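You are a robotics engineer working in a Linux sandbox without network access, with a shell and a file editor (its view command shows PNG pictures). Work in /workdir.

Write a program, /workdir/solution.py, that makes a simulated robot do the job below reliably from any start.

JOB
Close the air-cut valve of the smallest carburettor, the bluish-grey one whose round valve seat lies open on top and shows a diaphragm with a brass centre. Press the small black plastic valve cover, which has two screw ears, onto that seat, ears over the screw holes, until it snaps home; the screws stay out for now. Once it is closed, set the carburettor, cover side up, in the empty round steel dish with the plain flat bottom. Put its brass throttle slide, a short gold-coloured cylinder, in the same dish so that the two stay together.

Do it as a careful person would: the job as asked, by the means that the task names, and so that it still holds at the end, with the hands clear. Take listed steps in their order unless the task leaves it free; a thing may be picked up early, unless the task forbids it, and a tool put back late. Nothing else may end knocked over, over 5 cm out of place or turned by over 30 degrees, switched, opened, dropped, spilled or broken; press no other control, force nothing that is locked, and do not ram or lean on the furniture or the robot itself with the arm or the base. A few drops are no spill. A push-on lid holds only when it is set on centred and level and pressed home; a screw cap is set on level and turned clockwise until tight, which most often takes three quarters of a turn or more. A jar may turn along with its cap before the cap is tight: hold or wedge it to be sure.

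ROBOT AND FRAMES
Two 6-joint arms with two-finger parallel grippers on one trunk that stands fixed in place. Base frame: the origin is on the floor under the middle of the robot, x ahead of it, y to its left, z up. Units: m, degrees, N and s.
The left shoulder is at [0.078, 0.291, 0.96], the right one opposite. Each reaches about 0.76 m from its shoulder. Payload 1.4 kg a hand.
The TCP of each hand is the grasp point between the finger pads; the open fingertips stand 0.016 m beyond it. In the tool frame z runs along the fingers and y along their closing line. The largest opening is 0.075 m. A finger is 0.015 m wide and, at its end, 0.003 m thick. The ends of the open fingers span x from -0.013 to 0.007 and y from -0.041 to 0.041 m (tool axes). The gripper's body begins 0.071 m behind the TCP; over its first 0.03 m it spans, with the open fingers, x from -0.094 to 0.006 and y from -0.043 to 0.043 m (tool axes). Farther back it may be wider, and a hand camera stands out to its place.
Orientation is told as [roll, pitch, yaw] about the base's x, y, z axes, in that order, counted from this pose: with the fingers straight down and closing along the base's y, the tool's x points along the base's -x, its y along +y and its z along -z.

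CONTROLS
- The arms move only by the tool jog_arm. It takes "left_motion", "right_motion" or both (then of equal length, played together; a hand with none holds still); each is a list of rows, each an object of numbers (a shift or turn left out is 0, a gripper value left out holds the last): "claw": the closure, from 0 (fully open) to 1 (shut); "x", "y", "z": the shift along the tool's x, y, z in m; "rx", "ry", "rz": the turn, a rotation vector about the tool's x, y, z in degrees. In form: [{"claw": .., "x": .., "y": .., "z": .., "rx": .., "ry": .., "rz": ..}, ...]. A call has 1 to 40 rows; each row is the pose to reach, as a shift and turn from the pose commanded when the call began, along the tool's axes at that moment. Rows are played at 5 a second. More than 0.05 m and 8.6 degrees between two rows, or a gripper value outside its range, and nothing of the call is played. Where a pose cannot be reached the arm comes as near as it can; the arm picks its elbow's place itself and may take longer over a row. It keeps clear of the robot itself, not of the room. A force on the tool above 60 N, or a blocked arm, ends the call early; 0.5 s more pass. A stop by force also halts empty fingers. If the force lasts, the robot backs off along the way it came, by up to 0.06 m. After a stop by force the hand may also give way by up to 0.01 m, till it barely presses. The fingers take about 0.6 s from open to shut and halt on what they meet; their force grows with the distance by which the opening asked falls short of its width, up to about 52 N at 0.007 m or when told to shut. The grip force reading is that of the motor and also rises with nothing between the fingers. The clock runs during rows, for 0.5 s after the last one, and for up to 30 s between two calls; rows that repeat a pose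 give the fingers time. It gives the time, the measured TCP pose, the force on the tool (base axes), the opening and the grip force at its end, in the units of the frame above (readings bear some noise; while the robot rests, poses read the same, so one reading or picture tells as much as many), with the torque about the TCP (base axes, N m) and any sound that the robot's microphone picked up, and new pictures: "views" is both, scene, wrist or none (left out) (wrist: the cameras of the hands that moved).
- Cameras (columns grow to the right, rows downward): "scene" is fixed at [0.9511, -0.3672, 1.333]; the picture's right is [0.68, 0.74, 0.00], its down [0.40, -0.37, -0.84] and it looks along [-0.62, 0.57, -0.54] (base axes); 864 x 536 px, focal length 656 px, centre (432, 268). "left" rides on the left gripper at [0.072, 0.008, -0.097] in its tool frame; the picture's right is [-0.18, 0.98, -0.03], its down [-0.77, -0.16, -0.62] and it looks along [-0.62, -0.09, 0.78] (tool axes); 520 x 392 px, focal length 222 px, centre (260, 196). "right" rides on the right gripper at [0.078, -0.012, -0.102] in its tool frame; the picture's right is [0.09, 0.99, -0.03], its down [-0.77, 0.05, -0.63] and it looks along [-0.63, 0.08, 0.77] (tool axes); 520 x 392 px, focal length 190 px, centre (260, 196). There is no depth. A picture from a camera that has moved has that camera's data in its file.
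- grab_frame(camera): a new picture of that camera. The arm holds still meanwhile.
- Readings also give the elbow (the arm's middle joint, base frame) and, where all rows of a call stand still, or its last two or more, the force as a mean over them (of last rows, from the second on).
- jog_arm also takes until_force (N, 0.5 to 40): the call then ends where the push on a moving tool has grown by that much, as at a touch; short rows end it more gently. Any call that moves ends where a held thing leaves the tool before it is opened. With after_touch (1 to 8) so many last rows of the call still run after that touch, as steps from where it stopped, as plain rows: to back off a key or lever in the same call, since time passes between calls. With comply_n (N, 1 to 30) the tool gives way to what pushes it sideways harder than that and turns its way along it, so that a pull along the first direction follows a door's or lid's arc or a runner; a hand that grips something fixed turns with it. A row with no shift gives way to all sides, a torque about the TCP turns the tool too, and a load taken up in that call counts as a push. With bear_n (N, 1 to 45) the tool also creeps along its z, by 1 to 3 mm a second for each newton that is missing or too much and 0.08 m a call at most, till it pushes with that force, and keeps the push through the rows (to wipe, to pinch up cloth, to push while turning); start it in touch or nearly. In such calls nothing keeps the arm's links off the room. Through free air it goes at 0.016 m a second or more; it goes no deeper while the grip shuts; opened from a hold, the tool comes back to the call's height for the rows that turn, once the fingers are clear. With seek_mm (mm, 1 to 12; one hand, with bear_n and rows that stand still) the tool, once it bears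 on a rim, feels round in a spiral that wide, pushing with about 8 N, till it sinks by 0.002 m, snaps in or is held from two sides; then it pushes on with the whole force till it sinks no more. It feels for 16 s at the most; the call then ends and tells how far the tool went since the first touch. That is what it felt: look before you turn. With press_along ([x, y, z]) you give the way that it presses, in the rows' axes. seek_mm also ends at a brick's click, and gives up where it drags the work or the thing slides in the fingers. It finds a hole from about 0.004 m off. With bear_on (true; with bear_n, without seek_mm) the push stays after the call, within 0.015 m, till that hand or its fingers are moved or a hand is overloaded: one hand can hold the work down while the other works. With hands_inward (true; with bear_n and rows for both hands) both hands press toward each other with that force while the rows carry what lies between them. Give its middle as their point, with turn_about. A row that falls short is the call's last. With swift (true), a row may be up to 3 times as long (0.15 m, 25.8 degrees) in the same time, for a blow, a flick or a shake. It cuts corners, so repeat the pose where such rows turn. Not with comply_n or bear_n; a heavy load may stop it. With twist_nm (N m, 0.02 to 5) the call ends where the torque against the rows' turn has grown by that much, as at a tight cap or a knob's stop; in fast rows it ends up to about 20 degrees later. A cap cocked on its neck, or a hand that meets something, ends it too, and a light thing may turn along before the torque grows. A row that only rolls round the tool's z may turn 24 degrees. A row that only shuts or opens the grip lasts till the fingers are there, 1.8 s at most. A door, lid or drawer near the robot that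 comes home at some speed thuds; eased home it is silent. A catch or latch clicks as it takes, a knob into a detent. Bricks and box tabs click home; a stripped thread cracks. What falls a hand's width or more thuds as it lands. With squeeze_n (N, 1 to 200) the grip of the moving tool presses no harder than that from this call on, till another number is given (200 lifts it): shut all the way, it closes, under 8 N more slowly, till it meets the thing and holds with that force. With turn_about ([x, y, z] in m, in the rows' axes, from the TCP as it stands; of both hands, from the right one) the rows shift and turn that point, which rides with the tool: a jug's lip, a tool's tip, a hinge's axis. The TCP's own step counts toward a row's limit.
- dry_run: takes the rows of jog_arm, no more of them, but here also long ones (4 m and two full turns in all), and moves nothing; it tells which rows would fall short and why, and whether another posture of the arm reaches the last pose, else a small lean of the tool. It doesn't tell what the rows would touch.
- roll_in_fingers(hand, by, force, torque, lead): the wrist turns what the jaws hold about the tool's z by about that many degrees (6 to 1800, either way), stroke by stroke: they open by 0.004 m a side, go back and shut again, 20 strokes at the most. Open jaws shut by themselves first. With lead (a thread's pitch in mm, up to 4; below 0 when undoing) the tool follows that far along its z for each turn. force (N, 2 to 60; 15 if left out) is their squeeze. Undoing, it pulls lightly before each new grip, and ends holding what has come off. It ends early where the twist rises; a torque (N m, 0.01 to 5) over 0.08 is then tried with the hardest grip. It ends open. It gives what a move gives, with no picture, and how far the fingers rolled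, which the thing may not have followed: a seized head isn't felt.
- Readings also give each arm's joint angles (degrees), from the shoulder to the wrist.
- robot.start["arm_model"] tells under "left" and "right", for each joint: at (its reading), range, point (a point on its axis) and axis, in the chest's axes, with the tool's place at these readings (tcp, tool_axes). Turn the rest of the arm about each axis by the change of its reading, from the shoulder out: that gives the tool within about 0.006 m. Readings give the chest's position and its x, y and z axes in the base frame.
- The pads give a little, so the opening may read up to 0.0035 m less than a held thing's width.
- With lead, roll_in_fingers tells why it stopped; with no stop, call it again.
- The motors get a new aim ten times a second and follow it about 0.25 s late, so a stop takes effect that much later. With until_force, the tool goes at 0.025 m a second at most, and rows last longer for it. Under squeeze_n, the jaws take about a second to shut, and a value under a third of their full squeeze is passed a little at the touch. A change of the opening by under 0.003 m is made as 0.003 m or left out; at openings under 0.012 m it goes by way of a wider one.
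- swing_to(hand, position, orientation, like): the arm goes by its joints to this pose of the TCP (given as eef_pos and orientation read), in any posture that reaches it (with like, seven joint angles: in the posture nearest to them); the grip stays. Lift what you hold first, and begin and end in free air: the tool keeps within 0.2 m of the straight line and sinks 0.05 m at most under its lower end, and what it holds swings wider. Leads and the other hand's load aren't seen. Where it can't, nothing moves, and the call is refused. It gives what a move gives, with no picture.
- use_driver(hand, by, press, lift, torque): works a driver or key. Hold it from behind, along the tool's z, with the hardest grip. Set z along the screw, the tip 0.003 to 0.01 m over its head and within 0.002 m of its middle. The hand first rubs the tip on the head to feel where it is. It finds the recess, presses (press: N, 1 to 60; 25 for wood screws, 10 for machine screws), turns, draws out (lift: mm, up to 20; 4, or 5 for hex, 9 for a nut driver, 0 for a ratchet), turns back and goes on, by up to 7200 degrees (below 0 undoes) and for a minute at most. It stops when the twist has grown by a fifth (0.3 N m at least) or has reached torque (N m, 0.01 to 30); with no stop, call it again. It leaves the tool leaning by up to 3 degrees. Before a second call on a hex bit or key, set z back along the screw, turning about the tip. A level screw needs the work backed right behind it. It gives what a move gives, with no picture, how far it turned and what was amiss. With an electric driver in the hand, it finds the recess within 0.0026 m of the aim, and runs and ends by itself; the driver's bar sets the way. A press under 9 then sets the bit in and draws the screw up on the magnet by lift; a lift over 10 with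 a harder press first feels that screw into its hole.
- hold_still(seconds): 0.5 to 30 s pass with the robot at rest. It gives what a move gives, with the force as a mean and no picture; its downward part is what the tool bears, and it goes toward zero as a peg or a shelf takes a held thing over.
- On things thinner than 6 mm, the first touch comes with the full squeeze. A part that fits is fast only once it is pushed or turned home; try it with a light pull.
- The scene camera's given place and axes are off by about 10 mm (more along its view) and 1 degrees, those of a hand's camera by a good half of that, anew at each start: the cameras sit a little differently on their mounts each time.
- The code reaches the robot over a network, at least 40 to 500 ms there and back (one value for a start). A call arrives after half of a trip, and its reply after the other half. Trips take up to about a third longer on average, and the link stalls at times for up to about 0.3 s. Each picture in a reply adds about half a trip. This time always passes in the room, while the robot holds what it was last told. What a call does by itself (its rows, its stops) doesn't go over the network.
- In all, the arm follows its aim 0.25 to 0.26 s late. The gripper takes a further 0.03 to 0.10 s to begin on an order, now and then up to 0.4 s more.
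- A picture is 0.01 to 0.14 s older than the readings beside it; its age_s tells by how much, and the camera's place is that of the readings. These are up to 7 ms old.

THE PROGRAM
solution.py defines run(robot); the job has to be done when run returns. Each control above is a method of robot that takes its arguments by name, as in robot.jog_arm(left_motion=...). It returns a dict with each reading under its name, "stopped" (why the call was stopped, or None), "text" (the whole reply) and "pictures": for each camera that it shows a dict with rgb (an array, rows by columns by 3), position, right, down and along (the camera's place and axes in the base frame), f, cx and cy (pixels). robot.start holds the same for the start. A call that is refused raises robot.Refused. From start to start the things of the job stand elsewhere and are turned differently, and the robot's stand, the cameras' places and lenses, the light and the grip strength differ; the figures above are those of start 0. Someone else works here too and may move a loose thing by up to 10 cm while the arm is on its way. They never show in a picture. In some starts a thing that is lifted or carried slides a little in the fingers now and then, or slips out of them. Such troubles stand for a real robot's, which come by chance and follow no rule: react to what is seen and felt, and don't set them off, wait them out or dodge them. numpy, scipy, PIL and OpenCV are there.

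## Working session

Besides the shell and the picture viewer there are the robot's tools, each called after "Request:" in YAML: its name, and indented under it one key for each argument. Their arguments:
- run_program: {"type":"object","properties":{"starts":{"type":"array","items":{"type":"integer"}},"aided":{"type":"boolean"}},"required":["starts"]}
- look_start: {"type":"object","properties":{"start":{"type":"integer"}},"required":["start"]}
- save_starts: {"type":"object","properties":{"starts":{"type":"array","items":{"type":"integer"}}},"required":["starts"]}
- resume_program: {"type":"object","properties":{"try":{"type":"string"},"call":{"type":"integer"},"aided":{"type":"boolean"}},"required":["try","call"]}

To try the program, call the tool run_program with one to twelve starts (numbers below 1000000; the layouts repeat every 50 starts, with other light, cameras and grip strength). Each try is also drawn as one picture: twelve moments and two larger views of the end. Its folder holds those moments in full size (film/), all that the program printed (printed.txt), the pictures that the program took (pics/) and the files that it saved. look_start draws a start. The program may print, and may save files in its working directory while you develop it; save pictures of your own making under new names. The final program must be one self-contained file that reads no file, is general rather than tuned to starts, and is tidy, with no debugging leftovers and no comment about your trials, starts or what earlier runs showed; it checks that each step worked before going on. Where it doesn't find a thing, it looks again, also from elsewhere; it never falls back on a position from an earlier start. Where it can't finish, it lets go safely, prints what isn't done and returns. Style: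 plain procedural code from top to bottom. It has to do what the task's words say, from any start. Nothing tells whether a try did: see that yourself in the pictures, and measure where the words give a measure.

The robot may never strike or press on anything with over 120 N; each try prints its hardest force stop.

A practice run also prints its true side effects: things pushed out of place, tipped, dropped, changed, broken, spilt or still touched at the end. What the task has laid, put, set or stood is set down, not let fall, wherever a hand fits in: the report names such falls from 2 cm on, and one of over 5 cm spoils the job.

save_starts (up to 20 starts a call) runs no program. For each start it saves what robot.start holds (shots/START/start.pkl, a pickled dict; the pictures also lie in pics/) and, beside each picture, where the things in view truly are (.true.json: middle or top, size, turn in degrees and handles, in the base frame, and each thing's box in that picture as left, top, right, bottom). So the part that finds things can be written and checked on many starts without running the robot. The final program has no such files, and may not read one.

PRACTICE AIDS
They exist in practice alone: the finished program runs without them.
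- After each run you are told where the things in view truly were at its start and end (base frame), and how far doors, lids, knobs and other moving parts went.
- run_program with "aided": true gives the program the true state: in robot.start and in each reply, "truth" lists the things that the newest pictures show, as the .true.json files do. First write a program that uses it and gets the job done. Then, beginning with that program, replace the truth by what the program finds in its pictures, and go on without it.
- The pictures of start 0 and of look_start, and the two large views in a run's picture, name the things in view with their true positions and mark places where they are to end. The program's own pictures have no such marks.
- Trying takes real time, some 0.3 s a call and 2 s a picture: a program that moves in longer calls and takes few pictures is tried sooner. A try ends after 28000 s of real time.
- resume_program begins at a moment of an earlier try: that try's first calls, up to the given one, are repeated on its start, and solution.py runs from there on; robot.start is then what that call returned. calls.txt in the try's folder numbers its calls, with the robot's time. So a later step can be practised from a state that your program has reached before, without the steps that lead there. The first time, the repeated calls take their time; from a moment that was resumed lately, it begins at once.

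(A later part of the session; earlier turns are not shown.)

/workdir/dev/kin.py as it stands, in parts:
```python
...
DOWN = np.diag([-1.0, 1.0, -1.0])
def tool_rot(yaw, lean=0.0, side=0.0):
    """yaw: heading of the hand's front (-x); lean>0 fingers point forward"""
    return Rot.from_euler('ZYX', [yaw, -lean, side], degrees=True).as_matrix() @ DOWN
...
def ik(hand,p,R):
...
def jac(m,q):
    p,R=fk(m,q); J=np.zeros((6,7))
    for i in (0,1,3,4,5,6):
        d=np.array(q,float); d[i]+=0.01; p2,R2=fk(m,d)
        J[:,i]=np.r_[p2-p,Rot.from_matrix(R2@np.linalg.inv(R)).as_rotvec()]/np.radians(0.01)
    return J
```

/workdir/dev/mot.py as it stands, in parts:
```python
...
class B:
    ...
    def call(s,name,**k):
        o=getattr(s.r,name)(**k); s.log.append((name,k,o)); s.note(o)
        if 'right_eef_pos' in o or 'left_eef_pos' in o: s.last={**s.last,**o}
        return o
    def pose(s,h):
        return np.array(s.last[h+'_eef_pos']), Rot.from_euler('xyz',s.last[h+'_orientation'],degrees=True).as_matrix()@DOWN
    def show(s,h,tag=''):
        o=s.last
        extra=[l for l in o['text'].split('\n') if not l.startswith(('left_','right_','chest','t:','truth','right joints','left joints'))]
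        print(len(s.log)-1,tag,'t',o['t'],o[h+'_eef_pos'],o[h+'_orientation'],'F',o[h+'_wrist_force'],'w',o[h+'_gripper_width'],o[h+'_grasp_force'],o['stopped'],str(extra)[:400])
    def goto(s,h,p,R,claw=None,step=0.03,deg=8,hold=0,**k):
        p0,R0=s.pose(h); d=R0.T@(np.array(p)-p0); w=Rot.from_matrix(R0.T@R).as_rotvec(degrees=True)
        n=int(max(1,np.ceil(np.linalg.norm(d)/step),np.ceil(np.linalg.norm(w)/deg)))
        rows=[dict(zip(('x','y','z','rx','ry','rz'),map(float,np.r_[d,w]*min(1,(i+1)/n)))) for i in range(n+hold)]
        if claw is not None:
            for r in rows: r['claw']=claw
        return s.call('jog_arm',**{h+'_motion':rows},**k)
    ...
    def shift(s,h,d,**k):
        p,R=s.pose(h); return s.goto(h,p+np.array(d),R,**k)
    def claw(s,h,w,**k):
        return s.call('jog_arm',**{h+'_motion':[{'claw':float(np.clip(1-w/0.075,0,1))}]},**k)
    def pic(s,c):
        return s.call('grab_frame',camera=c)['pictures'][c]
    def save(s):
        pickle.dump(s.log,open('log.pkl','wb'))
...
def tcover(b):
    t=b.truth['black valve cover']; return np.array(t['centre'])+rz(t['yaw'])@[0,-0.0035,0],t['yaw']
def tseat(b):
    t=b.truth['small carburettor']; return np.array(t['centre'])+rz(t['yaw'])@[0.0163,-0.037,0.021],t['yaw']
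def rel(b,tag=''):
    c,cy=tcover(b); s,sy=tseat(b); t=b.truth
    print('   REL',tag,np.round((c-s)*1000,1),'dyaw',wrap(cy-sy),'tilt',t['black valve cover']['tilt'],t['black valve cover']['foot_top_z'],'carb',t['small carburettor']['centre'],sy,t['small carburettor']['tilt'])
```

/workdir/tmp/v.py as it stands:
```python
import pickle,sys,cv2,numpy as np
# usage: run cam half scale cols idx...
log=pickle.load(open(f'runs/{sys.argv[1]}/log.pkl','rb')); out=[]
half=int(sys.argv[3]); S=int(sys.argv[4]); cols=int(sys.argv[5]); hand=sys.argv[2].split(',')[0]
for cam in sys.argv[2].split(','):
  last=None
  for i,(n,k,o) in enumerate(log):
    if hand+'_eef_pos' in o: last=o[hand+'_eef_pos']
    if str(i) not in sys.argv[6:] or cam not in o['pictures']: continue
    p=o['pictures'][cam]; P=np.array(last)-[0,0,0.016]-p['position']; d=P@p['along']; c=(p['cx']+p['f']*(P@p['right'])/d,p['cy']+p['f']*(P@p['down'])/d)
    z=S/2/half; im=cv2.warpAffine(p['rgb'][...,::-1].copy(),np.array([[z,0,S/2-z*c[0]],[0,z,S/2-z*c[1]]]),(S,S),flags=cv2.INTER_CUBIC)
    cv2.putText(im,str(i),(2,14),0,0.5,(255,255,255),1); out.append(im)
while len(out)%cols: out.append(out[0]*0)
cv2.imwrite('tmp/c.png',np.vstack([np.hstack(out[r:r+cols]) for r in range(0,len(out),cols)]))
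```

View /workdir/tmp/c.png

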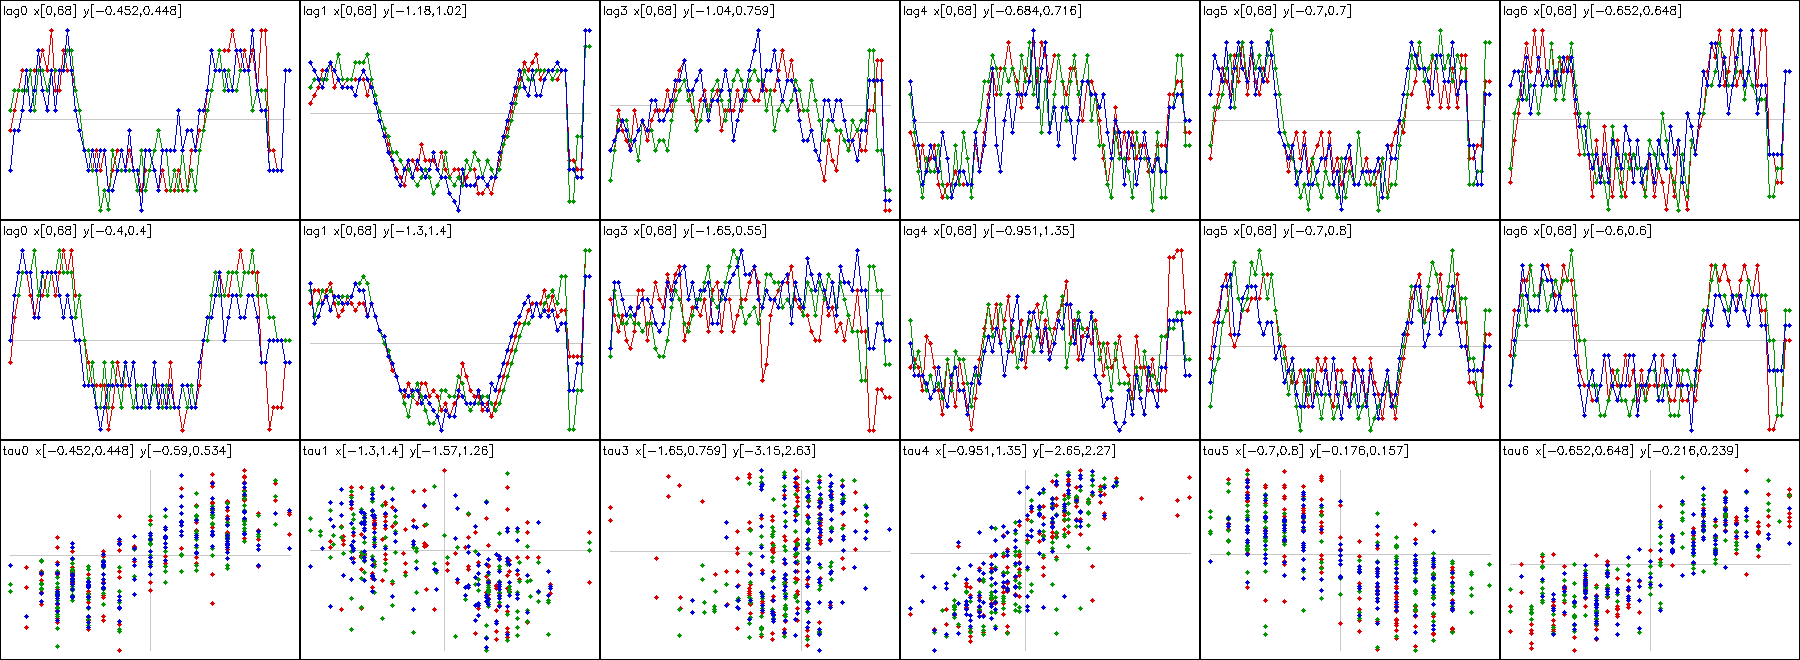

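```bash
cd /workdir && cat runs/005_start11/calls.txt | cut -c1-80 | sed -n 8,13p; cat >> dev/mot.py <<'E'
_out=open('out.txt','w')
def print(*a,**k):
    import builtins; builtins.print(*a,**k,file=_out); _out.flush()
E
cat > dev/e4.py <<'E'
def exp(b):
    h='right'
    b.pic(h); s,sy=tseat(b); offs=[]
    R=tool_rot(sy+116-1)
    def servo(dz,n=8,tol=0.0005):
        for i in range(n):
            p,Rm=b.pose(h); off=np.mean(offs,0); e=s+[0,0,dz]-(p+Rm@off)
            if np.hypot(*e[:2])<tol and abs(e[2])<0.001: break
            w=Rot.from_matrix(R@Rm.T).as_rotvec()
            b.goto(h,p+e*0.7,Rot.from_rotvec(w*0.4).as_matrix()@Rm)
        print('servo',i,e*1000)
    for dz in (0.02,0.016,0.013,0.011,0.009):
        b.pic(h); p,Rm=b.pose(h); offs.append(Rm.T@(tcover(b)[0]-p)); servo(dz,2)
    servo(0.008,20); b.pic(h); rel(b)
    for i in range(30):
        o=b.call('jog_arm',right_motion=[{'z':0.0015},{'z':0.003},{'z':0.003},{'z':0.003}],views='wrist'); b.show(h); rel(b)
        if b.truth['small carburettor']['tilt']>6 or o['right_wrist_force'][2]>40 or 'click' in o['text']: break
    b.call('jog_arm',right_motion=[{'z':-0.003*k} for k in range(1,i+1)],views='wrist'); b.show(h); rel(b)
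    b.claw(h,0.04,views='wrist'); b.show(h); rel(b)
    b.shift(h,[0,0,0.04],views='both'); b.show(h); rel(b)
E
cat dev/kin.py dev/mot.py dev/e4.py > solution.py
```

```text
8 14.7 s jog_arm
9 17.4 s jog_arm
10 18.6 s jog_arm
11 19.8 s jog_arm
12 20.9 s jog_arm
13 22.1 s jog_arm
```

Request:
resume_program:
  try: "005_start11"
  call: 10
  aided: true

```text
start 11: the program ran to its end; ended at 86 s after 49 calls; force stops 0; side effects: none; picture: runs/007_start11/film.png
truly, at the start (base frame, m): small carburettor middle [0.374, -0.031, 0.803], turned -171.0 degrees; steel parts dish middle [0.484, 0.142, 0.8], turned -99.0 degrees; brass throttle slide middle [0.3, 0.119, 0.788], turned 119.0 degrees; valve diaphragm middle [0.353, -0.002, 0.824]; black valve cover middle [0.424, -0.14, 0.783], turned -110.0 degrees; wire brush middle [0.586, 0.419, 0.799], turned -83.0 degrees
truly, at the end (base frame, m): small carburettor middle [0.378, -0.023, 0.803], turned -164.0 degrees; steel parts dish middle [0.484, 0.142, 0.8], turned -99.0 degrees; brass throttle slide middle [0.3, 0.119, 0.788], turned 119.0 degrees; black valve cover middle [0.354, 0.002, 0.831], turned -174.0 degrees; valve diaphragm middle [0.354, 0.002, 0.824]; wire brush middle [0.586, 0.419, 0.799], turned -83.0 degrees; paper offcut middle [0.709, -0.021, 0.798], its own corners [[0.674, 0.029, 0.791], [0.696, -0.069, 0.779], [0.723, -0.058, 0.795], [0.742, 0.02, 0.823]], 100% lying open; small cleaning brush middle [0.643, 0.443, 0.787], turned -79.0 degrees; clutch pulley middle [0.769, 0.024, 0.8], turned -94.0 degrees; white wrapping paper middle [0.774, 0.107, 0.798], its own corners [[0.711, 0.179, 0.779], [0.681, 0.054, 0.787], [0.817, 0.022, 0.818],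 [0.855, 0.178, 0.783]], 100% lying open
```

```bash
cd /workdir && cut -c1-220 $(ls -d runs/* | tail -1)/out.txt
```

```text
servo 1 [ 1.11542089 -0.63047198 -1.59710193]
servo 1 [-0.84977389 -1.03372305 -5.70696049]
servo 1 [-0.00505533 -1.14180098 -4.16552321]
servo 1 [ 0.29394649 -0.52659435 -1.22182599]
servo 1 [2.3834745  1.10197368 3.20586492]
servo 5 [0.09590277 0.14618693 0.60240918]
   REL  [-0.7  0.5  7. ] dyaw 0.0 tilt 2 [0.826, 0.836] carb [0.374, -0.031, 0.803] -171.0 0
23  t 38.1 [0.3544, -0.0004, 0.8449] [0.1, 0.0, -56.0] F [2.5, 2.9, 1.6] w 0.0244 50.6 None []
   REL  [-0.7  0.5  7. ] dyaw 0.0 tilt 2 [0.826, 0.836] carb [0.374, -0.031, 0.803] -171.0 0
24  t 39.9 [0.354, -0.0004, 0.8439] [0.2, 0.1, -56.0] F [2.9, 1.5, 1.9] w 0.0244 51.5 None []
   REL  [0.3 0.5 6. ] dyaw 0.0 tilt 2 [0.825, 0.835] carb [0.373, -0.031, 0.803] -171.0 0
25  t 41.6 [0.354, -0.0005, 0.8437] [0.2, 0.1, -56.0] F [2.9, 2.3, 3.2] w 0.0244 50.8 None []
   REL  [0.3 0.5 6. ] dyaw 0.0 tilt 2 [0.825, 0.835] carb [0.373, -0.031, 0.803] -171.0 0
26  t 43.3 [0.3537, -0.0003, 0.8434] [0.2, 0.2, -56.0] F [3.0, 3.0, 4.3] w 0.0244 51.5 None []
   REL  [-0.7  0.5  6. ] dyaw 0.0 tilt 2 [0.825, 0.835] carb [0.373, -0.031, 0.803] -171.0 1
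27  t 45.0 [0.3538, -0.0003, 0.8433] [0.3, 0.2, -56.0] F [2.2, 2.2, 4.8] w 0.0244 50.6 None []
   REL  [-0.7  0.5  6. ] dyaw 0.0 tilt 2 [0.825, 0.835] carb [0.373, -0.031, 0.803] -171.0 1
28  t 46.7 [0.3534, -0.0001, 0.8431] [0.3, 0.3, -56.0] F [3.9, 2.3, 6.2] w 0.0244 50.8 None []
   REL  [-0.7  0.5  6. ] dyaw 0.0 tilt 2 [0.825, 0.835] carb [0.373, -0.031, 0.803] -171.0 1
29  t 48.4 [0.3533, -0.0002, 0.8429] [0.5, 0.5, -56.0] F [2.9, 2.2, 7.1] w 0.0244 50.8 None []
   REL  [-0.7  0.5  6. ] dyaw 0.0 tilt 2 [0.824, 0.835] carb [0.373, -0.031, 0.803] -171.0 1
30  t 50.2 [0.3532, -0.0002, 0.8426] [0.5, 0.6, -56.0] F [1.2, 2.0, 8.3] w 0.0244 50.8 None []
   REL  [-0.7  0.5  6. ] dyaw 0.0 tilt 2 [0.824, 0.835] carb [0.373, -0.031, 0.803] -171.0 1
31  t 51.9 [0.3526, 0.0001, 0.8425] [0.7, 0.8, -55.9] F [1.8, 1.0, 8.7] w 0.0244 50.8 None []
   REL  [-0.7  0.5  6. ] dyaw 0.0 tilt 2 [0.824, 0.835] carb [0.373, -0.031, 0.803] -171.0 2
32  t 53.7 [0.3526, -0.0, 0.8422] [0.7, 0.8, -55.9] F [0.3, 0.1, 10.0] w 0.0244 50.6 None []
   REL  [-1.7  0.5  5. ] dyaw 0.0 tilt 2 [0.824, 0.835] carb [0.373, -0.031, 0.803] -171.0 2
33  t 55.5 [0.3524, 0.0003, 0.842] [0.7, 0.8, -55.9] F [0.3, 0.3, 11.1] w 0.0244 50.9 None []
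   REL  [-1.7  0.5  5. ] dyaw 0.0 tilt 2 [0.824, 0.835] carb [0.373, -0.031, 0.803] -171.0 2
34  t 57.2 [0.3521, 0.0004, 0.8418] [0.8, 0.9, -55.9] F [-0.6, -0.7, 12.2] w 0.0244 51.1 None []
   REL  [-1.7  0.5  5. ] dyaw 1.0 tilt 2 [0.824, 0.835] carb [0.373, -0.031, 0.803] -171.0 2
35  t 59.0 [0.3518, 0.0008, 0.8415] [0.7, 1.0, -55.8] F [-1.1, -1.6, 13.6] w 0.0244 50.3 None []
   REL  [-1.7  0.5  5. ] dyaw 1.0 tilt 2 [0.824, 0.835] carb [0.373, -0.031, 0.803] -171.0 2
36  t 60.7 [0.3517, 0.0008, 0.8413] [0.8, 1.2, -55.8] F [0.4, -0.9, 15.4] w 0.0244 50.6 None []
   REL  [-1.7  0.5  5. ] dyaw 1.0 tilt 2 [0.824, 0.835] carb [0.373, -0.03, 0.803] -171.0 2
37  t 62.4 [0.3518, 0.0008, 0.841] [0.8, 1.3, -55.8] F [-0.3, -0.7, 17.0] w 0.0244 51.2 None []
   REL  [-1.7  0.5  5. ] dyaw 1.0 tilt 2 [0.824, 0.834] carb [0.373, -0.03, 0.803] -171.0 3
38  t 64.2 [0.3514, 0.001, 0.8408] [0.9, 1.3, -55.8] F [-0.2, -0.8, 17.4] w 0.0244 51.1 None []
   REL  [-0.7  0.5  5. ] dyaw 1.0 tilt 3 [0.824, 0.835] carb [0.372, -0.03, 0.803] -171.0 3
39  t 65.9 [0.3513, 0.0011, 0.8405] [0.9, 1.6, -55.7] F [-1.0, -1.6, 17.9] w 0.0244 51.3 None []
   REL  [-0.7  0.5  5. ] dyaw 1.0 tilt 3 [0.824, 0.835] carb [0.372, -0.03, 0.803] -171.0 3
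40  t 67.6 [0.3511, 0.0013, 0.8402] [0.9, 1.7, -55.7] F [-1.5, -1.8, 20.0] w 0.0244 51.2 None []
   REL  [-0.7  0.5  4. ] dyaw 1.0 tilt 3 [0.824, 0.835] carb [0.372, -0.03, 0.804] -171.0 3
41  t 69.3 [0.351, 0.0014, 0.84] [0.9, 1.8, -55.7] F [0.2, -1.9, 21.1] w 0.0244 50.8 None []
   REL  [-0.7  0.5  4. ] dyaw 1.0 tilt 3 [0.823, 0.835] carb [0.372, -0.03, 0.804] -171.0 3
42  t 71.0 [0.351, 0.0016, 0.8398] [0.9, 2.1, -55.8] F [-3.2, -4.2, 21.8] w 0.0244 50.8 None []
   REL  [-0.7  0.5  4. ] dyaw 1.0 tilt 3 [0.823, 0.835] carb [0.372, -0.03, 0.804] -171.0 3
43  t 72.8 [0.3587, 0.0131, 0.84] [3.9, 3.7, -55.5] F [-0.7, -3.1, 20.4] w 0.0244 50.6 None []
   REL  [-1.7  1.5  4. ] dyaw 1.0 tilt 6 [0.823, 0.836] carb [0.381, -0.018, 0.804] -171.0 6
44  t 74.5 [0.3587, 0.0132, 0.8397] [3.9, 3.7, -55.5] F [-2.1, -3.0, 21.8] w 0.0244 50.9 None []
   REL  [-1.7  1.5  4. ] dyaw 1.0 tilt 6 [0.823, 0.836] carb [0.381, -0.018, 0.804] -171.0 6
45  t 76.2 [0.3584, 0.0135, 0.8395] [3.9, 3.8, -55.5] F [-1.8, -3.3, 22.8] w 0.0244 50.7 None []
   REL  [-2.7  0.5  4. ] dyaw 1.0 tilt 6 [0.823, 0.836] carb [0.381, -0.017, 0.804] -171.0 6
46  t 77.9 [0.3581, 0.0137, 0.8388] [3.9, 3.9, -55.5] F [-3.3, -4.1, 24.0] w 0.0244 50.6 None []
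   REL  [-2.7  0.5  3. ] dyaw 1.0 tilt 6 [0.822, 0.835] carb [0.381, -0.017, 0.805] -171.0 7
47  t 83.4 [0.3549, 0.0015, 0.8459] [1.0, 0.7, -56.1] F [-2.6, -1.9, -0.7] w 0.0244 50.8 None []
   REL  [ 1.3 -2.6  8. ] dyaw -6.0 tilt 6 [0.825, 0.839] carb [0.378, -0.023, 0.803] -164.0 0
48  t 84.8 [0.3537, -0.0005, 0.8457] [0.6, 0.3, -56.0] F [-0.5, -1.6, 0.1] w 0.0394 0.1 None []
   REL  [ 1.5 -2.6  7. ] dyaw -10.0 tilt 0 [0.827, 0.835] carb [0.378, -0.023, 0.803] -164.0 0
49  t 86.1 [0.3518, -0.0027, 0.8805] [-0.5, 0.2, -56.0] F [-3.4, -2.6, -1.8] w 0.0394 0.1 None []
   REL  [ 1.5 -2.6  7. ] dyaw -10.0 tilt 0 [0.827, 0.835] carb [0.378, -0.023, 0.803] -164.0 0
```

```bash
cd /workdir && cat > tmp/t.py <<'E'
import sys; sys.path.insert(0,'dev')
from kin import *; from plot import *
import pickle
np.set_printoptions(precision=2,suppress=True,linewidth=200)
m=pickle.load(open('shots/11/start.pkl','rb'))['arm_model']['right']
log=pickle.load(open('runs/007_start11/log.pkl','rb'))
def pose(o): return np.array(o['right_eef_pos']),Rot.from_euler('xyz',o['right_orientation'],degrees=True).as_matrix()@DOWN
pc,Rc=pose(log[21][2])
L=[];T=[]
for i in range(23,47):
    o=log[i][2]; pc=pc+Rc[:,2]*0.003
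    q=ik('right',*pose(o))[0]; lag=ik('right',pc,Rc)[0]-q
    w=np.r_[o['right_mean force'],o['right_wrist_torque']]
    tau=-jac(m,q).T@w
    L.append(np.radians(lag));T.append(tau)
    if i%3==0: print(i,lag,tau,w)
L=np.array(L)[:20];T=np.array(T)[:20]
for j in (0,1,3,4,5,6): print(j,np.polyfit(L[:,j],T[:,j],1))
E
python3 tmp/t.py; python3 tmp/v.py 007_start11 right 45 400 4 22 25 42 49
```

```text
24 [ 0.01  0.51  0.    0.25 -0.65  0.09  0.01] [-0.05  0.93  0.    1.31  0.68  0.17 -0.15] [ 1.97  2.23  1.56  0.    0.04 -0.02]
27 [ 0.02  1.34  0.    0.9  -2.02  0.18  0.02] [ 0.17  2.47  0.    2.48  0.91  0.14 -0.19] [ 2.93  2.49  5.18 -0.1  -0.03 -0.02]
30 [ 0.11  2.37  0.    1.14 -3.05  0.56  0.1 ] [ 0.17  3.52  0.    2.53  0.29  0.31 -0.18] [ 1.34  1.13  8.81 -0.19  0.08 -0.1 ]
33 [ 0.06  3.41  0.    1.43 -4.17  0.74  0.15] [ 0.12  4.41  0.    2.6  -0.17  0.32 -0.05] [ 0.14 -0.12 11.75 -0.31  0.08 -0.04]
36 [ 0.1   4.39  0.    1.77 -5.35  1.13  0.28] [ 0.44  5.99  0.    3.4  -0.26  0.37 -0.08] [ 0.08 -1.13 15.89 -0.32  0.03 -0.09]
39 [ 0.19  5.38  0.    2.06 -6.5   1.52  0.46] [ 0.26  6.84  0.    3.53 -0.64  0.51  0.04] [-1.04 -1.85 18.67 -0.41  0.08 -0.03]
42 [ 0.31  6.33  0.    2.43 -7.78  2.02  0.47] [ 0.25  7.82  0.    3.51 -1.13  0.72  0.12] [-2.81 -3.59 21.72 -0.31  0.07 -0.05]
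45 [ 0.25  7.09  0.    2.8  -5.78  3.46  0.49] [ 0.43  8.7   0.    4.23 -0.73  0.62  0.07] [-2.3  -3.69 23.08 -0.47 -0.06 -0.05]
0 [58.46  0.13]
1 [66.27  0.63]
3 [63.85  1.21]
4 [15.15  1.1 ]
5 [16.3   0.09]
6 [27.89 -0.18]
```

View /workdir/tmp/c.png

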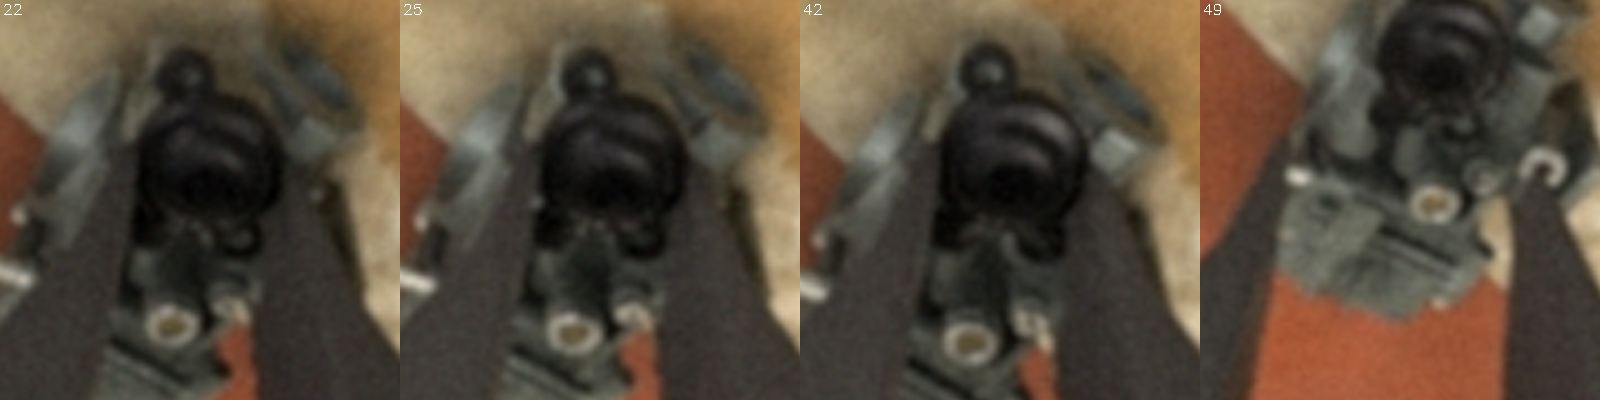

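```bash
cd /workdir && cat > dev/mot2.py <<'E'
KP=np.array([75,75,1,75,12,12,12.]); LAG=np.array([0.25,0.7,0,0.2,0.3,0.4,0.4])
class C(B):
    cmd={}
    def sync(s,h,p,R):
        o=s.call('swing_to',hand=h,position=[float(v) for v in p],orientation=Rot.from_matrix(R@DOWN).as_euler('xyz',degrees=True).tolist(),like=ik(h,np.array(p),R)[0].tolist()); s.cmd[h]=(np.array(p,float),R); return o
    def send(s,h,poses,claw=None,**k):
        pc,Rc=s.cmd.get(h) or s.pose(h); rows=[]
        for p,R in poses:
            r=dict(zip(('x','y','z','rx','ry','rz'),map(float,np.r_[Rc.T@(p-pc),Rot.from_matrix(Rc.T@R).as_rotvec(degrees=True)])))
            if claw is not None: r['claw']=claw
            rows.append(r)
        o=s.call('jog_arm',**{h+'_motion':rows},**k); s.cmd[h]=poses[-1] if not o['stopped'] else s.pose(h); return o
    def fk(s,h,q):
        p,R=fk(MODEL[h],q); return p,Rot.from_matrix(R).as_matrix()
    def q(s,h): return ik(h,*s.pose(h))[0]
    def qc(s,h): return ik(h,*(s.cmd.get(h) or s.pose(h)))[0]
    def line(s,h,p,R,step=0.02,deg=7,hold=1,**k):
        pc,Rc=s.cmd.get(h) or s.pose(h); w=Rot.from_matrix(R@Rc.T).as_rotvec()
        n=int(max(1,np.ceil(np.linalg.norm(p-pc)/step),np.ceil(np.degrees(np.linalg.norm(w))/deg)))
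        return s.send(h,[(pc+(p-pc)*f,Rot.from_rotvec(w*f).as_matrix()@Rc) for f in np.minimum(1,np.arange(1,n+hold+1)/n)],**k)
    def toq(s,h,q,n=2,hold=1,**k):
        q0=s.qc(h); return s.send(h,[s.fk(h,q0+(q-q0)*f) for f in np.minimum(1,np.arange(1,n+hold+1)/n)],**k)
    def settle(s,h,p,R,tol=0.0006,n=10):
        qs=ik(h,p,R)[0]; hist=[]
        for i in range(n):
            e=p-s.pose(h)[0]; hist.append(round(float(np.linalg.norm(e)*1000),1))
            if np.linalg.norm(e)<tol: break
            d=qs-s.q(h)
            s.toq(h,qs+np.clip(d/0.1,-1,1)*LAG)
        print('settle',hist)
    def push(s,h,q0,F,**k):
        return s.toq(h,q0+np.degrees(jac(MODEL[h],q0).T@np.r_[F,0,0,0]/KP),**k)
def run(robot):
    b=C(robot)
    try: exp(b)
    finally: b.save()
E
python3 -c "
import pickle; print('MODEL=',pickle.load(open('shots/11/start.pkl','rb'))['arm_model'])" >> dev/mot2.py
cat > dev/e5.py <<'E'
def exp(b):
    h='right'
    c,cy=tcover(b); s,sy=tseat(b)
    b.goto('left',[0.3,0.4,1.0],tool_rot(20))
    R=tool_rot(cy+116)
    b.sync(h,c+[0,0,0.12],R)
    p=np.array([c[0]+0.002,c[1],0.7956+0.0025])
    b.line(h,p+[0,0,0.005],R,claw=0.45); b.settle(h,p,R,0.0008); b.show(h)
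    b.claw(h,0,views='wrist'); b.show(h,'closed'); rel(b)
    b.line(h,p+[0,0,0.07],R,views='wrist'); b.show(h,'lift'); rel(b)
    R=tool_rot(sy+115); offs=[]
    b.line(h,s+[0,0,0.045],R,views='wrist'); b.show(h); rel(b)
    for dz in (0.02,0.017,0.014,0.012,0.01,0.008):
        b.pic(h); p,Rm=b.pose(h); offs.append(Rm.T@(tcover(b)[0]-p)); b.settle(h,s+[0,0,dz]-R@np.mean(offs,0),R,n=2 if dz>0.009 else 15)
    b.pic(h); rel(b)
    q0=ik(h,s+[0,0,0.005]-R@np.mean(offs,0),R)[0]
    for f in (2,4,7,10,13,16,20,24,28,32,36,40,44):
        o=b.push(h,q0,[0,0,-f],hold=3,views='wrist'); b.show(h,f); rel(b)
        if b.truth['small carburettor']['tilt']>8 or 'click' in o['text']: break
    b.push(h,b.q(h),[0,0,0],n=8,hold=3,views='wrist'); b.show(h); rel(b)
    b.claw(h,0.04,views='wrist'); b.show(h); rel(b)
    b.shift(h,[0,0,0.02],views='both'); b.show(h); rel(b)
E
cat dev/kin.py dev/mot.py dev/mot2.py dev/e5.py > solution.py
```

```text
(no output)
```

Request:
run_program:
  starts: [11]
  aided: true

```text
start 11: the program ran to its end; ended at 76 s after 51 calls; force stops 0; side effects: the hand isn't clear of valve cover; picture: runs/008_start11/film.png
truly, at the start (base frame, m): small carburettor middle [0.374, -0.031, 0.803], turned -171.0 degrees; steel parts dish middle [0.484, 0.142, 0.8], turned -99.0 degrees; brass throttle slide middle [0.3, 0.119, 0.788], turned 119.0 degrees; valve diaphragm middle [0.353, -0.002, 0.824]; black valve cover middle [0.424, -0.14, 0.783], turned -110.0 degrees; wire brush middle [0.586, 0.419, 0.799], turned -83.0 degrees
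truly, at the end (base frame, m): small carburettor middle [0.373, -0.031, 0.803], turned -170.0 degrees; steel parts dish middle [0.484, 0.142, 0.8], turned -99.0 degrees; brass throttle slide middle [0.3, 0.119, 0.788], turned 119.0 degrees; black valve cover middle [0.35, -0.002, 0.83], turned -170.0 degrees; valve diaphragm middle [0.351, -0.002, 0.824]; wire brush middle [0.586, 0.419, 0.799], turned -83.0 degrees; paper offcut middle [0.709, -0.021, 0.798], its own corners [[0.674, 0.029, 0.791], [0.696, -0.069, 0.779], [0.723, -0.058, 0.795], [0.742, 0.02, 0.823]], 100% lying open; small cleaning brush middle [0.643, 0.443, 0.787], turned -79.0 degrees; clutch pulley middle [0.769, 0.024, 0.8], turned -94.0 degrees; white wrapping paper middle [0.774, 0.107, 0.798], its own corners [[0.711, 0.179, 0.779], [0.681, 0.054, 0.787], [0.817, 0.022, 0.818], [0.855, 0.178, 0.783]], 100% lying open
```

```bash
cd /workdir && cut -c1-220 $(ls -d runs/* | tail -1)/out.txt
```

```text
settle [10.2, 1.3, 1.1, 0.7]
6  t 9.8 [0.4226, -0.1381, 0.7979] [0.0, 0.0, 6.1] F [4.2, 2.2, -1.3] w 0.0409 0.0 None []
7 closed t 11.0 [0.4226, -0.1381, 0.7978] [0.0, 0.0, 6.2] F [2.8, 1.2, 0.7] w 0.0241 51.3 None []
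   REL  [  68.6 -142.9  -40. ] dyaw 62.0 tilt 0 [0.779, 0.788] carb [0.374, -0.031, 0.803] -171.0 0
8 lift t 12.9 [0.4227, -0.1392, 0.8634] [-0.1, 0.6, 6.0] F [5.8, 2.3, -0.1] w 0.0241 50.3 None []
   REL  [  68.6 -143.9   25. ] dyaw 62.0 tilt 1 [0.844, 0.854] carb [0.374, -0.031, 0.803] -171.0 0
9  t 15.8 [0.3518, 0.0019, 0.8636] [-0.7, 0.2, -55.6] F [0.0, -2.6, -1.1] w 0.0241 50.5 None []
   REL  [-0.7  0.5 23. ] dyaw 1.0 tilt 1 [0.843, 0.852] carb [0.374, -0.031, 0.803] -171.0 0
settle [3.1, 1.1]
settle [3.8, 1.2]
settle [3.1, 1.4]
settle [2.1, 2.4]
settle [1.8, 1.8]
settle [1.3, 1.7, 1.5, 1.6, 0.7, 1.1, 1.0, 0.9, 1.7, 0.5]
   REL  [-0.7  0.5  8. ] dyaw 1.0 tilt 1 [0.827, 0.836] carb [0.374, -0.031, 0.803] -171.0 0
36 2 t 47.1 [0.3532, 0.0007, 0.8458] [0.0, -0.1, -56.1] F [-0.9, -0.8, 2.3] w 0.0241 50.3 None []
   REL  [-0.7  0.5  6. ] dyaw 1.0 tilt 1 [0.825, 0.835] carb [0.374, -0.031, 0.803] -171.0 0
37 4 t 49.0 [0.3521, 0.0008, 0.8446] [-0.1, -0.1, -56.0] F [-2.2, -0.6, 3.8] w 0.0241 50.8 None []
   REL  [-0.7  0.5  5. ] dyaw 1.0 tilt 1 [0.825, 0.834] carb [0.373, -0.031, 0.803] -171.0 1
38 7 t 51.0 [0.3527, 0.0004, 0.8442] [-0.2, -0.1, -56.1] F [-0.9, -0.4, 7.1] w 0.0241 51.3 None []
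   REL  [-0.7  0.5  5. ] dyaw 1.0 tilt 1 [0.825, 0.834] carb [0.373, -0.031, 0.803] -171.0 1
39 10 t 52.9 [0.3524, 0.0003, 0.8437] [-0.3, -0.2, -56.0] F [1.2, 1.1, 10.9] w 0.0241 51.2 None []
   REL  [-0.7  0.5  5. ] dyaw 1.0 tilt 1 [0.825, 0.834] carb [0.373, -0.031, 0.803] -171.0 1
40 13 t 54.8 [0.3519, 0.0005, 0.8434] [-0.3, -0.3, -55.9] F [0.9, 0.9, 12.3] w 0.0241 50.8 None []
   REL  [-0.7  0.5  5. ] dyaw 1.0 tilt 1 [0.825, 0.834] carb [0.373, -0.031, 0.803] -171.0 1
41 16 t 56.7 [0.3522, -0.0002, 0.8426] [-0.4, -0.3, -56.0] F [-1.4, -1.8, 15.1] w 0.0241 51.3 None []
   REL  [-0.7  0.5  5. ] dyaw 1.0 tilt 1 [0.824, 0.834] carb [0.373, -0.031, 0.803] -171.0 1
42 20 t 58.6 [0.3519, -0.0004, 0.8421] [-0.4, -0.4, -56.0] F [-1.1, -0.6, 18.8] w 0.0241 51.6 None []
   REL  [-0.7  0.5  5. ] dyaw 1.0 tilt 1 [0.824, 0.834] carb [0.373, -0.031, 0.803] -171.0 1
43 24 t 60.5 [0.351, -0.0007, 0.8409] [-0.6, -0.4, -55.9] F [-1.9, -2.5, 22.7] w 0.0241 50.8 None []
   REL  [-0.7  0.5  5. ] dyaw 1.0 tilt 1 [0.824, 0.834] carb [0.373, -0.031, 0.803] -171.0 1
44 28 t 62.5 [0.3491, -0.0025, 0.8368] [-1.5, -0.6, -55.9] F [-1.5, -1.3, 26.1] w 0.0241 51.1 None []
   REL  [-0.7  0.5  5. ] dyaw 1.0 tilt 1 [0.824, 0.834] carb [0.373, -0.031, 0.803] -171.0 1
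45 32 t 64.4 [0.3484, -0.0028, 0.835] [-1.5, -0.6, -55.9] F [-0.4, 0.9, 29.4] w 0.0241 50.8 None []
   REL  [-0.7  0.5  5. ] dyaw 1.0 tilt 1 [0.824, 0.834] carb [0.373, -0.031, 0.803] -171.0 1
46 36 t 66.3 [0.3481, -0.003, 0.8345] [-1.8, -0.7, -55.8] F [-2.5, -2.8, 32.7] w 0.0241 51.0 None []
   REL  [-0.7  0.5  5. ] dyaw 1.0 tilt 1 [0.824, 0.834] carb [0.373, -0.031, 0.803] -171.0 1
47 40 t 68.2 [0.3479, -0.0035, 0.8337] [-1.9, -0.8, -55.8] F [-1.2, -1.9, 37.5] w 0.0241 50.7 None []
   REL  [-0.7  0.5  5. ] dyaw 1.0 tilt 1 [0.824, 0.834] carb [0.373, -0.031, 0.803] -171.0 1
48 44 t 70.2 [0.348, -0.0036, 0.8331] [-1.9, -0.8, -55.8] F [1.6, 1.5, 41.4] w 0.0241 51.0 None []
   REL  [-0.7  0.5  5. ] dyaw 1.0 tilt 2 [0.824, 0.834] carb [0.373, -0.031, 0.803] -171.0 2
49  t 73.3 [0.3513, 0.0015, 0.8445] [-0.2, 0.1, -56.0] F [1.2, 0.6, 4.1] w 0.0241 50.6 None []
   REL  [-0.7  0.5  5. ] dyaw 1.0 tilt 2 [0.824, 0.834] carb [0.373, -0.031, 0.803] -171.0 2
50  t 74.7 [0.3488, -0.003, 0.8369] [-1.4, -0.5, -56.0] F [-1.7, -1.3, 1.7] w 0.04 0.0 None []
   REL  [0.3 0.5 6. ] dyaw 1.0 tilt 0 [0.825, 0.834] carb [0.373, -0.031, 0.803] -171.0 0
51  t 75.8 [0.346, -0.0056, 0.8462] [-3.0, -0.7, -55.9] F [-0.1, -0.2, -1.0] w 0.04 0.1 None []
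   REL  [-1.1 -1.2  6. ] dyaw 0.0 tilt 0 [0.825, 0.834] carb [0.373, -0.031, 0.803] -170.0 0
```

```bash
cd /workdir && python3 -c "
import pickle
log=pickle.load(open('runs/008_start11/log.pkl','rb'))
print(set().union(*[o.keys() for _,_,o in log]))"; cat > dev/e6.py <<'E'
def exp(b):
    h='right'
    b.pic(h); rel(b); p,R=b.pose(h); R=tool_rot(-56)
    s,sy=tseat(b)
    b.sync(h,p+[0,0,0.06],R); b.pic(h); b.pic('scene')
    b.line(h,s+[0.001,0,0.04],R,claw=1,views='wrist')
    b.settle(h,s+[0.001,0,0.031],R,0.001); b.pic(h); rel(b)
    q0=ik(h,s+[0.001,0,0.027],R)[0]
    for f in (2,5,10,15,20,26,32,38,44,50):
        o=b.push(h,q0,[0,0,-f],hold=3,views='wrist'); b.show(h,f); rel(b)
        if b.truth['small carburettor']['tilt']>8 or 'click' in o['text']: break
    b.push(h,b.q(h),[0,0,2],n=8,hold=3,views='wrist'); b.show(h); rel(b)
    b.line(h,s+[0.001,0,0.04],R,claw=0.45,views='wrist',hold=4)
    s,sy=tseat(b)
    b.settle(h,s+[0.001,0,0.0235],R,0.001)
    b.claw(h,0,views='wrist'); b.show(h,'closed'); rel(b)
    b.line(h,s+[0.001,0,0.04],R,views='wrist',step=0.003); b.show(h); rel(b)
E
cat dev/kin.py dev/mot.py dev/mot2.py dev/e6.py > solution.py
```

```text
{'right_mean force', 'left_wrist_torque', 'right_grasp_force', 'text', 'left_grasp_force', 'left_elbow', 'right_eef_pos', 'left_joint angles', 'right_gripper_width', 'right_wrist_force', 'right_wrist_torque', 'left_wrist_force', 'right_orientation', 'right_joint angles', 'right_elbow', 'arm_model', "right joints allow a turn about the tool's z of", 'chest position', 't', 'left_gripper_width', 'left_eef_pos', 'left_mean force', "left joints allow a turn about the tool's z of", 'chest axes', 'pictures', 'stopped', 'left_orientation', 'truth', 'taken'}
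```

Request:
resume_program:
  try: "008_start11"
  call: 51
  aided: true

```text
start 11: the program ran to its end; ended at 102 s after 17 calls; force stops 0; side effects: valve cover is still touched; picture: runs/009_start11/film.png
truly, at the start (base frame, m): small carburettor middle [0.374, -0.031, 0.803], turned -171.0 degrees; steel parts dish middle [0.484, 0.142, 0.8], turned -99.0 degrees; brass throttle slide middle [0.3, 0.119, 0.788], turned 119.0 degrees; valve diaphragm middle [0.353, -0.002, 0.824]; black valve cover middle [0.424, -0.14, 0.783], turned -110.0 degrees; wire brush middle [0.586, 0.419, 0.799], turned -83.0 degrees
truly, at the end (base frame, m): small carburettor middle [0.365, -0.023, 0.803], turned -165.0 degrees; steel parts dish middle [0.484, 0.142, 0.8], turned -99.0 degrees; brass throttle slide middle [0.3, 0.119, 0.788], turned 119.0 degrees; black valve cover middle [0.34, 0.001, 0.838], turned -165.0 degrees; valve diaphragm middle [0.342, 0.002, 0.824]; wire brush middle [0.586, 0.419, 0.799], turned -83.0 degrees; paper offcut middle [0.709, -0.021, 0.798], its own corners [[0.674, 0.029, 0.791], [0.696, -0.069, 0.779], [0.723, -0.058, 0.795], [0.742, 0.02, 0.823]], 100% lying open; small cleaning brush middle [0.643, 0.443, 0.787], turned -79.0 degrees; clutch pulley middle [0.769, 0.024, 0.8], turned -94.0 degrees; white wrapping paper middle [0.774, 0.107, 0.798], its own corners [[0.711, 0.179, 0.779], [0.681, 0.054, 0.787], [0.817, 0.022, 0.818], [0.855, 0.178, 0.783]], 100% lying open
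```

```bash
cd /workdir && cut -c1-220 $(ls -d runs/* | tail -1)/out.txt
```

```text
   REL  [-1.1 -1.2  6. ] dyaw 0.0 tilt 0 [0.825, 0.834] carb [0.373, -0.031, 0.803] -170.0 0
settle [15.9, 0.2]
   REL  [-1.2 -1.2  6. ] dyaw 1.0 tilt 0 [0.825, 0.834] carb [0.373, -0.031, 0.803] -170.0 0
8 2 t 83.8 [0.3512, 0.0014, 0.8516] [-0.3, -0.1, -56.0] F [-0.8, -1.8, 1.5] w 0.0 37.3 None ['heard: snap']
   REL  [-1.2 -1.2  6. ] dyaw 1.0 tilt 0 [0.825, 0.834] carb [0.373, -0.031, 0.803] -170.0 0
9 5 t 85.7 [0.351, 0.0012, 0.851] [-0.2, -0.1, -56.0] F [2.1, 1.4, 6.0] w 0.0 38.2 None []
   REL  [-1.2 -1.2  5. ] dyaw 1.0 tilt 0 [0.825, 0.834] carb [0.373, -0.031, 0.803] -170.0 0
10 10 t 87.6 [0.3496, 0.0006, 0.85] [-0.6, 0.0, -56.0] F [1.0, 0.8, 11.3] w 0.0 37.8 None []
   REL  [-2.2 -1.2  5. ] dyaw 1.0 tilt 2 [0.824, 0.835] carb [0.372, -0.031, 0.803] -170.0 2
11 15 t 89.5 [0.3493, 0.0001, 0.8493] [-0.8, -0.1, -56.0] F [-0.6, -0.9, 14.4] w 0.0 37.8 None []
   REL  [-2.2 -1.2  5. ] dyaw 1.0 tilt 2 [0.824, 0.835] carb [0.372, -0.031, 0.803] -170.0 3
12 20 t 91.5 [0.3406, 0.0009, 0.8466] [-2.4, 1.0, -55.6] F [-1.7, -0.1, 17.7] w 0.0 37.2 None []
   REL  [-5.6 -0.8 -2. ] dyaw 0.0 tilt 14 [0.816, 0.836] carb [0.367, -0.029, 0.807] -169.0 14
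13  t 94.6 [0.3416, 0.004, 0.8524] [-1.8, 1.8, -55.5] F [-1.1, -1.5, -0.3] w 0.0 37.6 None []
   REL  [ 0.8 -2.7  6. ] dyaw 1.0 tilt 0 [0.825, 0.834] carb [0.365, -0.024, 0.803] -164.0 0
settle [13.4, 0.8]
16 closed t 99.4 [0.34, 0.0065, 0.8481] [0.1, -0.2, -56.0] F [3.6, 1.9, 0.8] w 0.0226 51.1 None []
   REL  [ 0.4 -3.1  6. ] dyaw 0.0 tilt 0 [0.826, 0.835] carb [0.366, -0.023, 0.803] -165.0 0
17  t 101.5 [0.3385, 0.005, 0.8558] [-0.9, -0.3, -55.9] F [0.0, -0.4, -2.5] w 0.0226 51.5 None ['heard: pop']
   REL  [-0.6 -4.1 14. ] dyaw 0.0 tilt 1 [0.833, 0.843] carb [0.365, -0.023, 0.803] -165.0 0
```

```bash
cd /workdir && cat > dev/e7.py <<'E'
def exp(b):
    h='right'
    b.pic(h); p,R=b.pose(h); R=tool_rot(-56)
    b.sync(h,p+[0,0,0.02],R); offs=[]
    for d in [(0,0),(0,-2),(-2,0),(2,0),(0,2),(0,-4),(2,-2),(-2,-2),(0,-1),(0,-3),(0,-5),(3,-2),(-3,-2)]:
        b.pic(h); s,sy=tseat(b); p,Rm=b.pose(h); offs.append(Rm.T@(tcover(b)[0]-p)); R=tool_rot(sy+115)
        t=s+[d[0]/1000,d[1]/1000,0]-R@np.mean(offs,0)
        b.settle(h,t+[0,0,0.0095],R,0.0008)
        q0=ik(h,t+[0,0,0.006],R)[0]
        print('TRY',d)
        for f in (1,3,6,10,15):
            o=b.push(h,q0,[0,0,-f],hold=3)
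            if 'snap' in o['text']: break
        b.pic(h); b.show(h,f); rel(b); p,Rm=b.pose(h); print('   est',(p+Rm@np.mean(offs,0)-s)*1000)
        b.toq(h,ik(h,t+[0,0,0.02],R)[0],n=8,hold=3); b.show(h)
E
cat dev/kin.py dev/mot.py dev/mot2.py dev/e7.py > solution.py
```

```text
(no output)
```

Request:
resume_program:
  try: "008_start11"
  call: 35
  aided: true

```text
start 11: the program ran to its end; ended at 247 s after 136 calls; force stops 0; side effects: valve cover is still touched; picture: runs/010_start11/film.png
truly, at the start (base frame, m): small carburettor middle [0.374, -0.031, 0.803], turned -171.0 degrees; steel parts dish middle [0.484, 0.142, 0.8], turned -99.0 degrees; brass throttle slide middle [0.3, 0.119, 0.788], turned 119.0 degrees; valve diaphragm middle [0.353, -0.002, 0.824]; black valve cover middle [0.424, -0.14, 0.783], turned -110.0 degrees; wire brush middle [0.586, 0.419, 0.799], turned -83.0 degrees
truly, at the end (base frame, m): small carburettor middle [0.367, -0.028, 0.803], turned -170.0 degrees; steel parts dish middle [0.484, 0.142, 0.8], turned -99.0 degrees; brass throttle slide middle [0.3, 0.119, 0.788], turned 119.0 degrees; black valve cover middle [0.34, -0.004, 0.835], turned -167.0 degrees; valve diaphragm middle [0.345, 0.0, 0.824]; wire brush middle [0.586, 0.419, 0.799], turned -83.0 degrees; paper offcut middle [0.709, -0.021, 0.798], its own corners [[0.674, 0.029, 0.791], [0.696, -0.069, 0.779], [0.723, -0.058, 0.795], [0.742, 0.02, 0.823]], 100% lying open; small cleaning brush middle [0.643, 0.443, 0.787], turned -79.0 degrees; clutch pulley middle [0.769, 0.024, 0.8], turned -94.0 degrees; white wrapping paper middle [0.774, 0.107, 0.798], its own corners [[0.711, 0.179, 0.779], [0.681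, 0.054, 0.787], [0.817, 0.022, 0.818], [0.855, 0.178, 0.783]], 100% lying open
```

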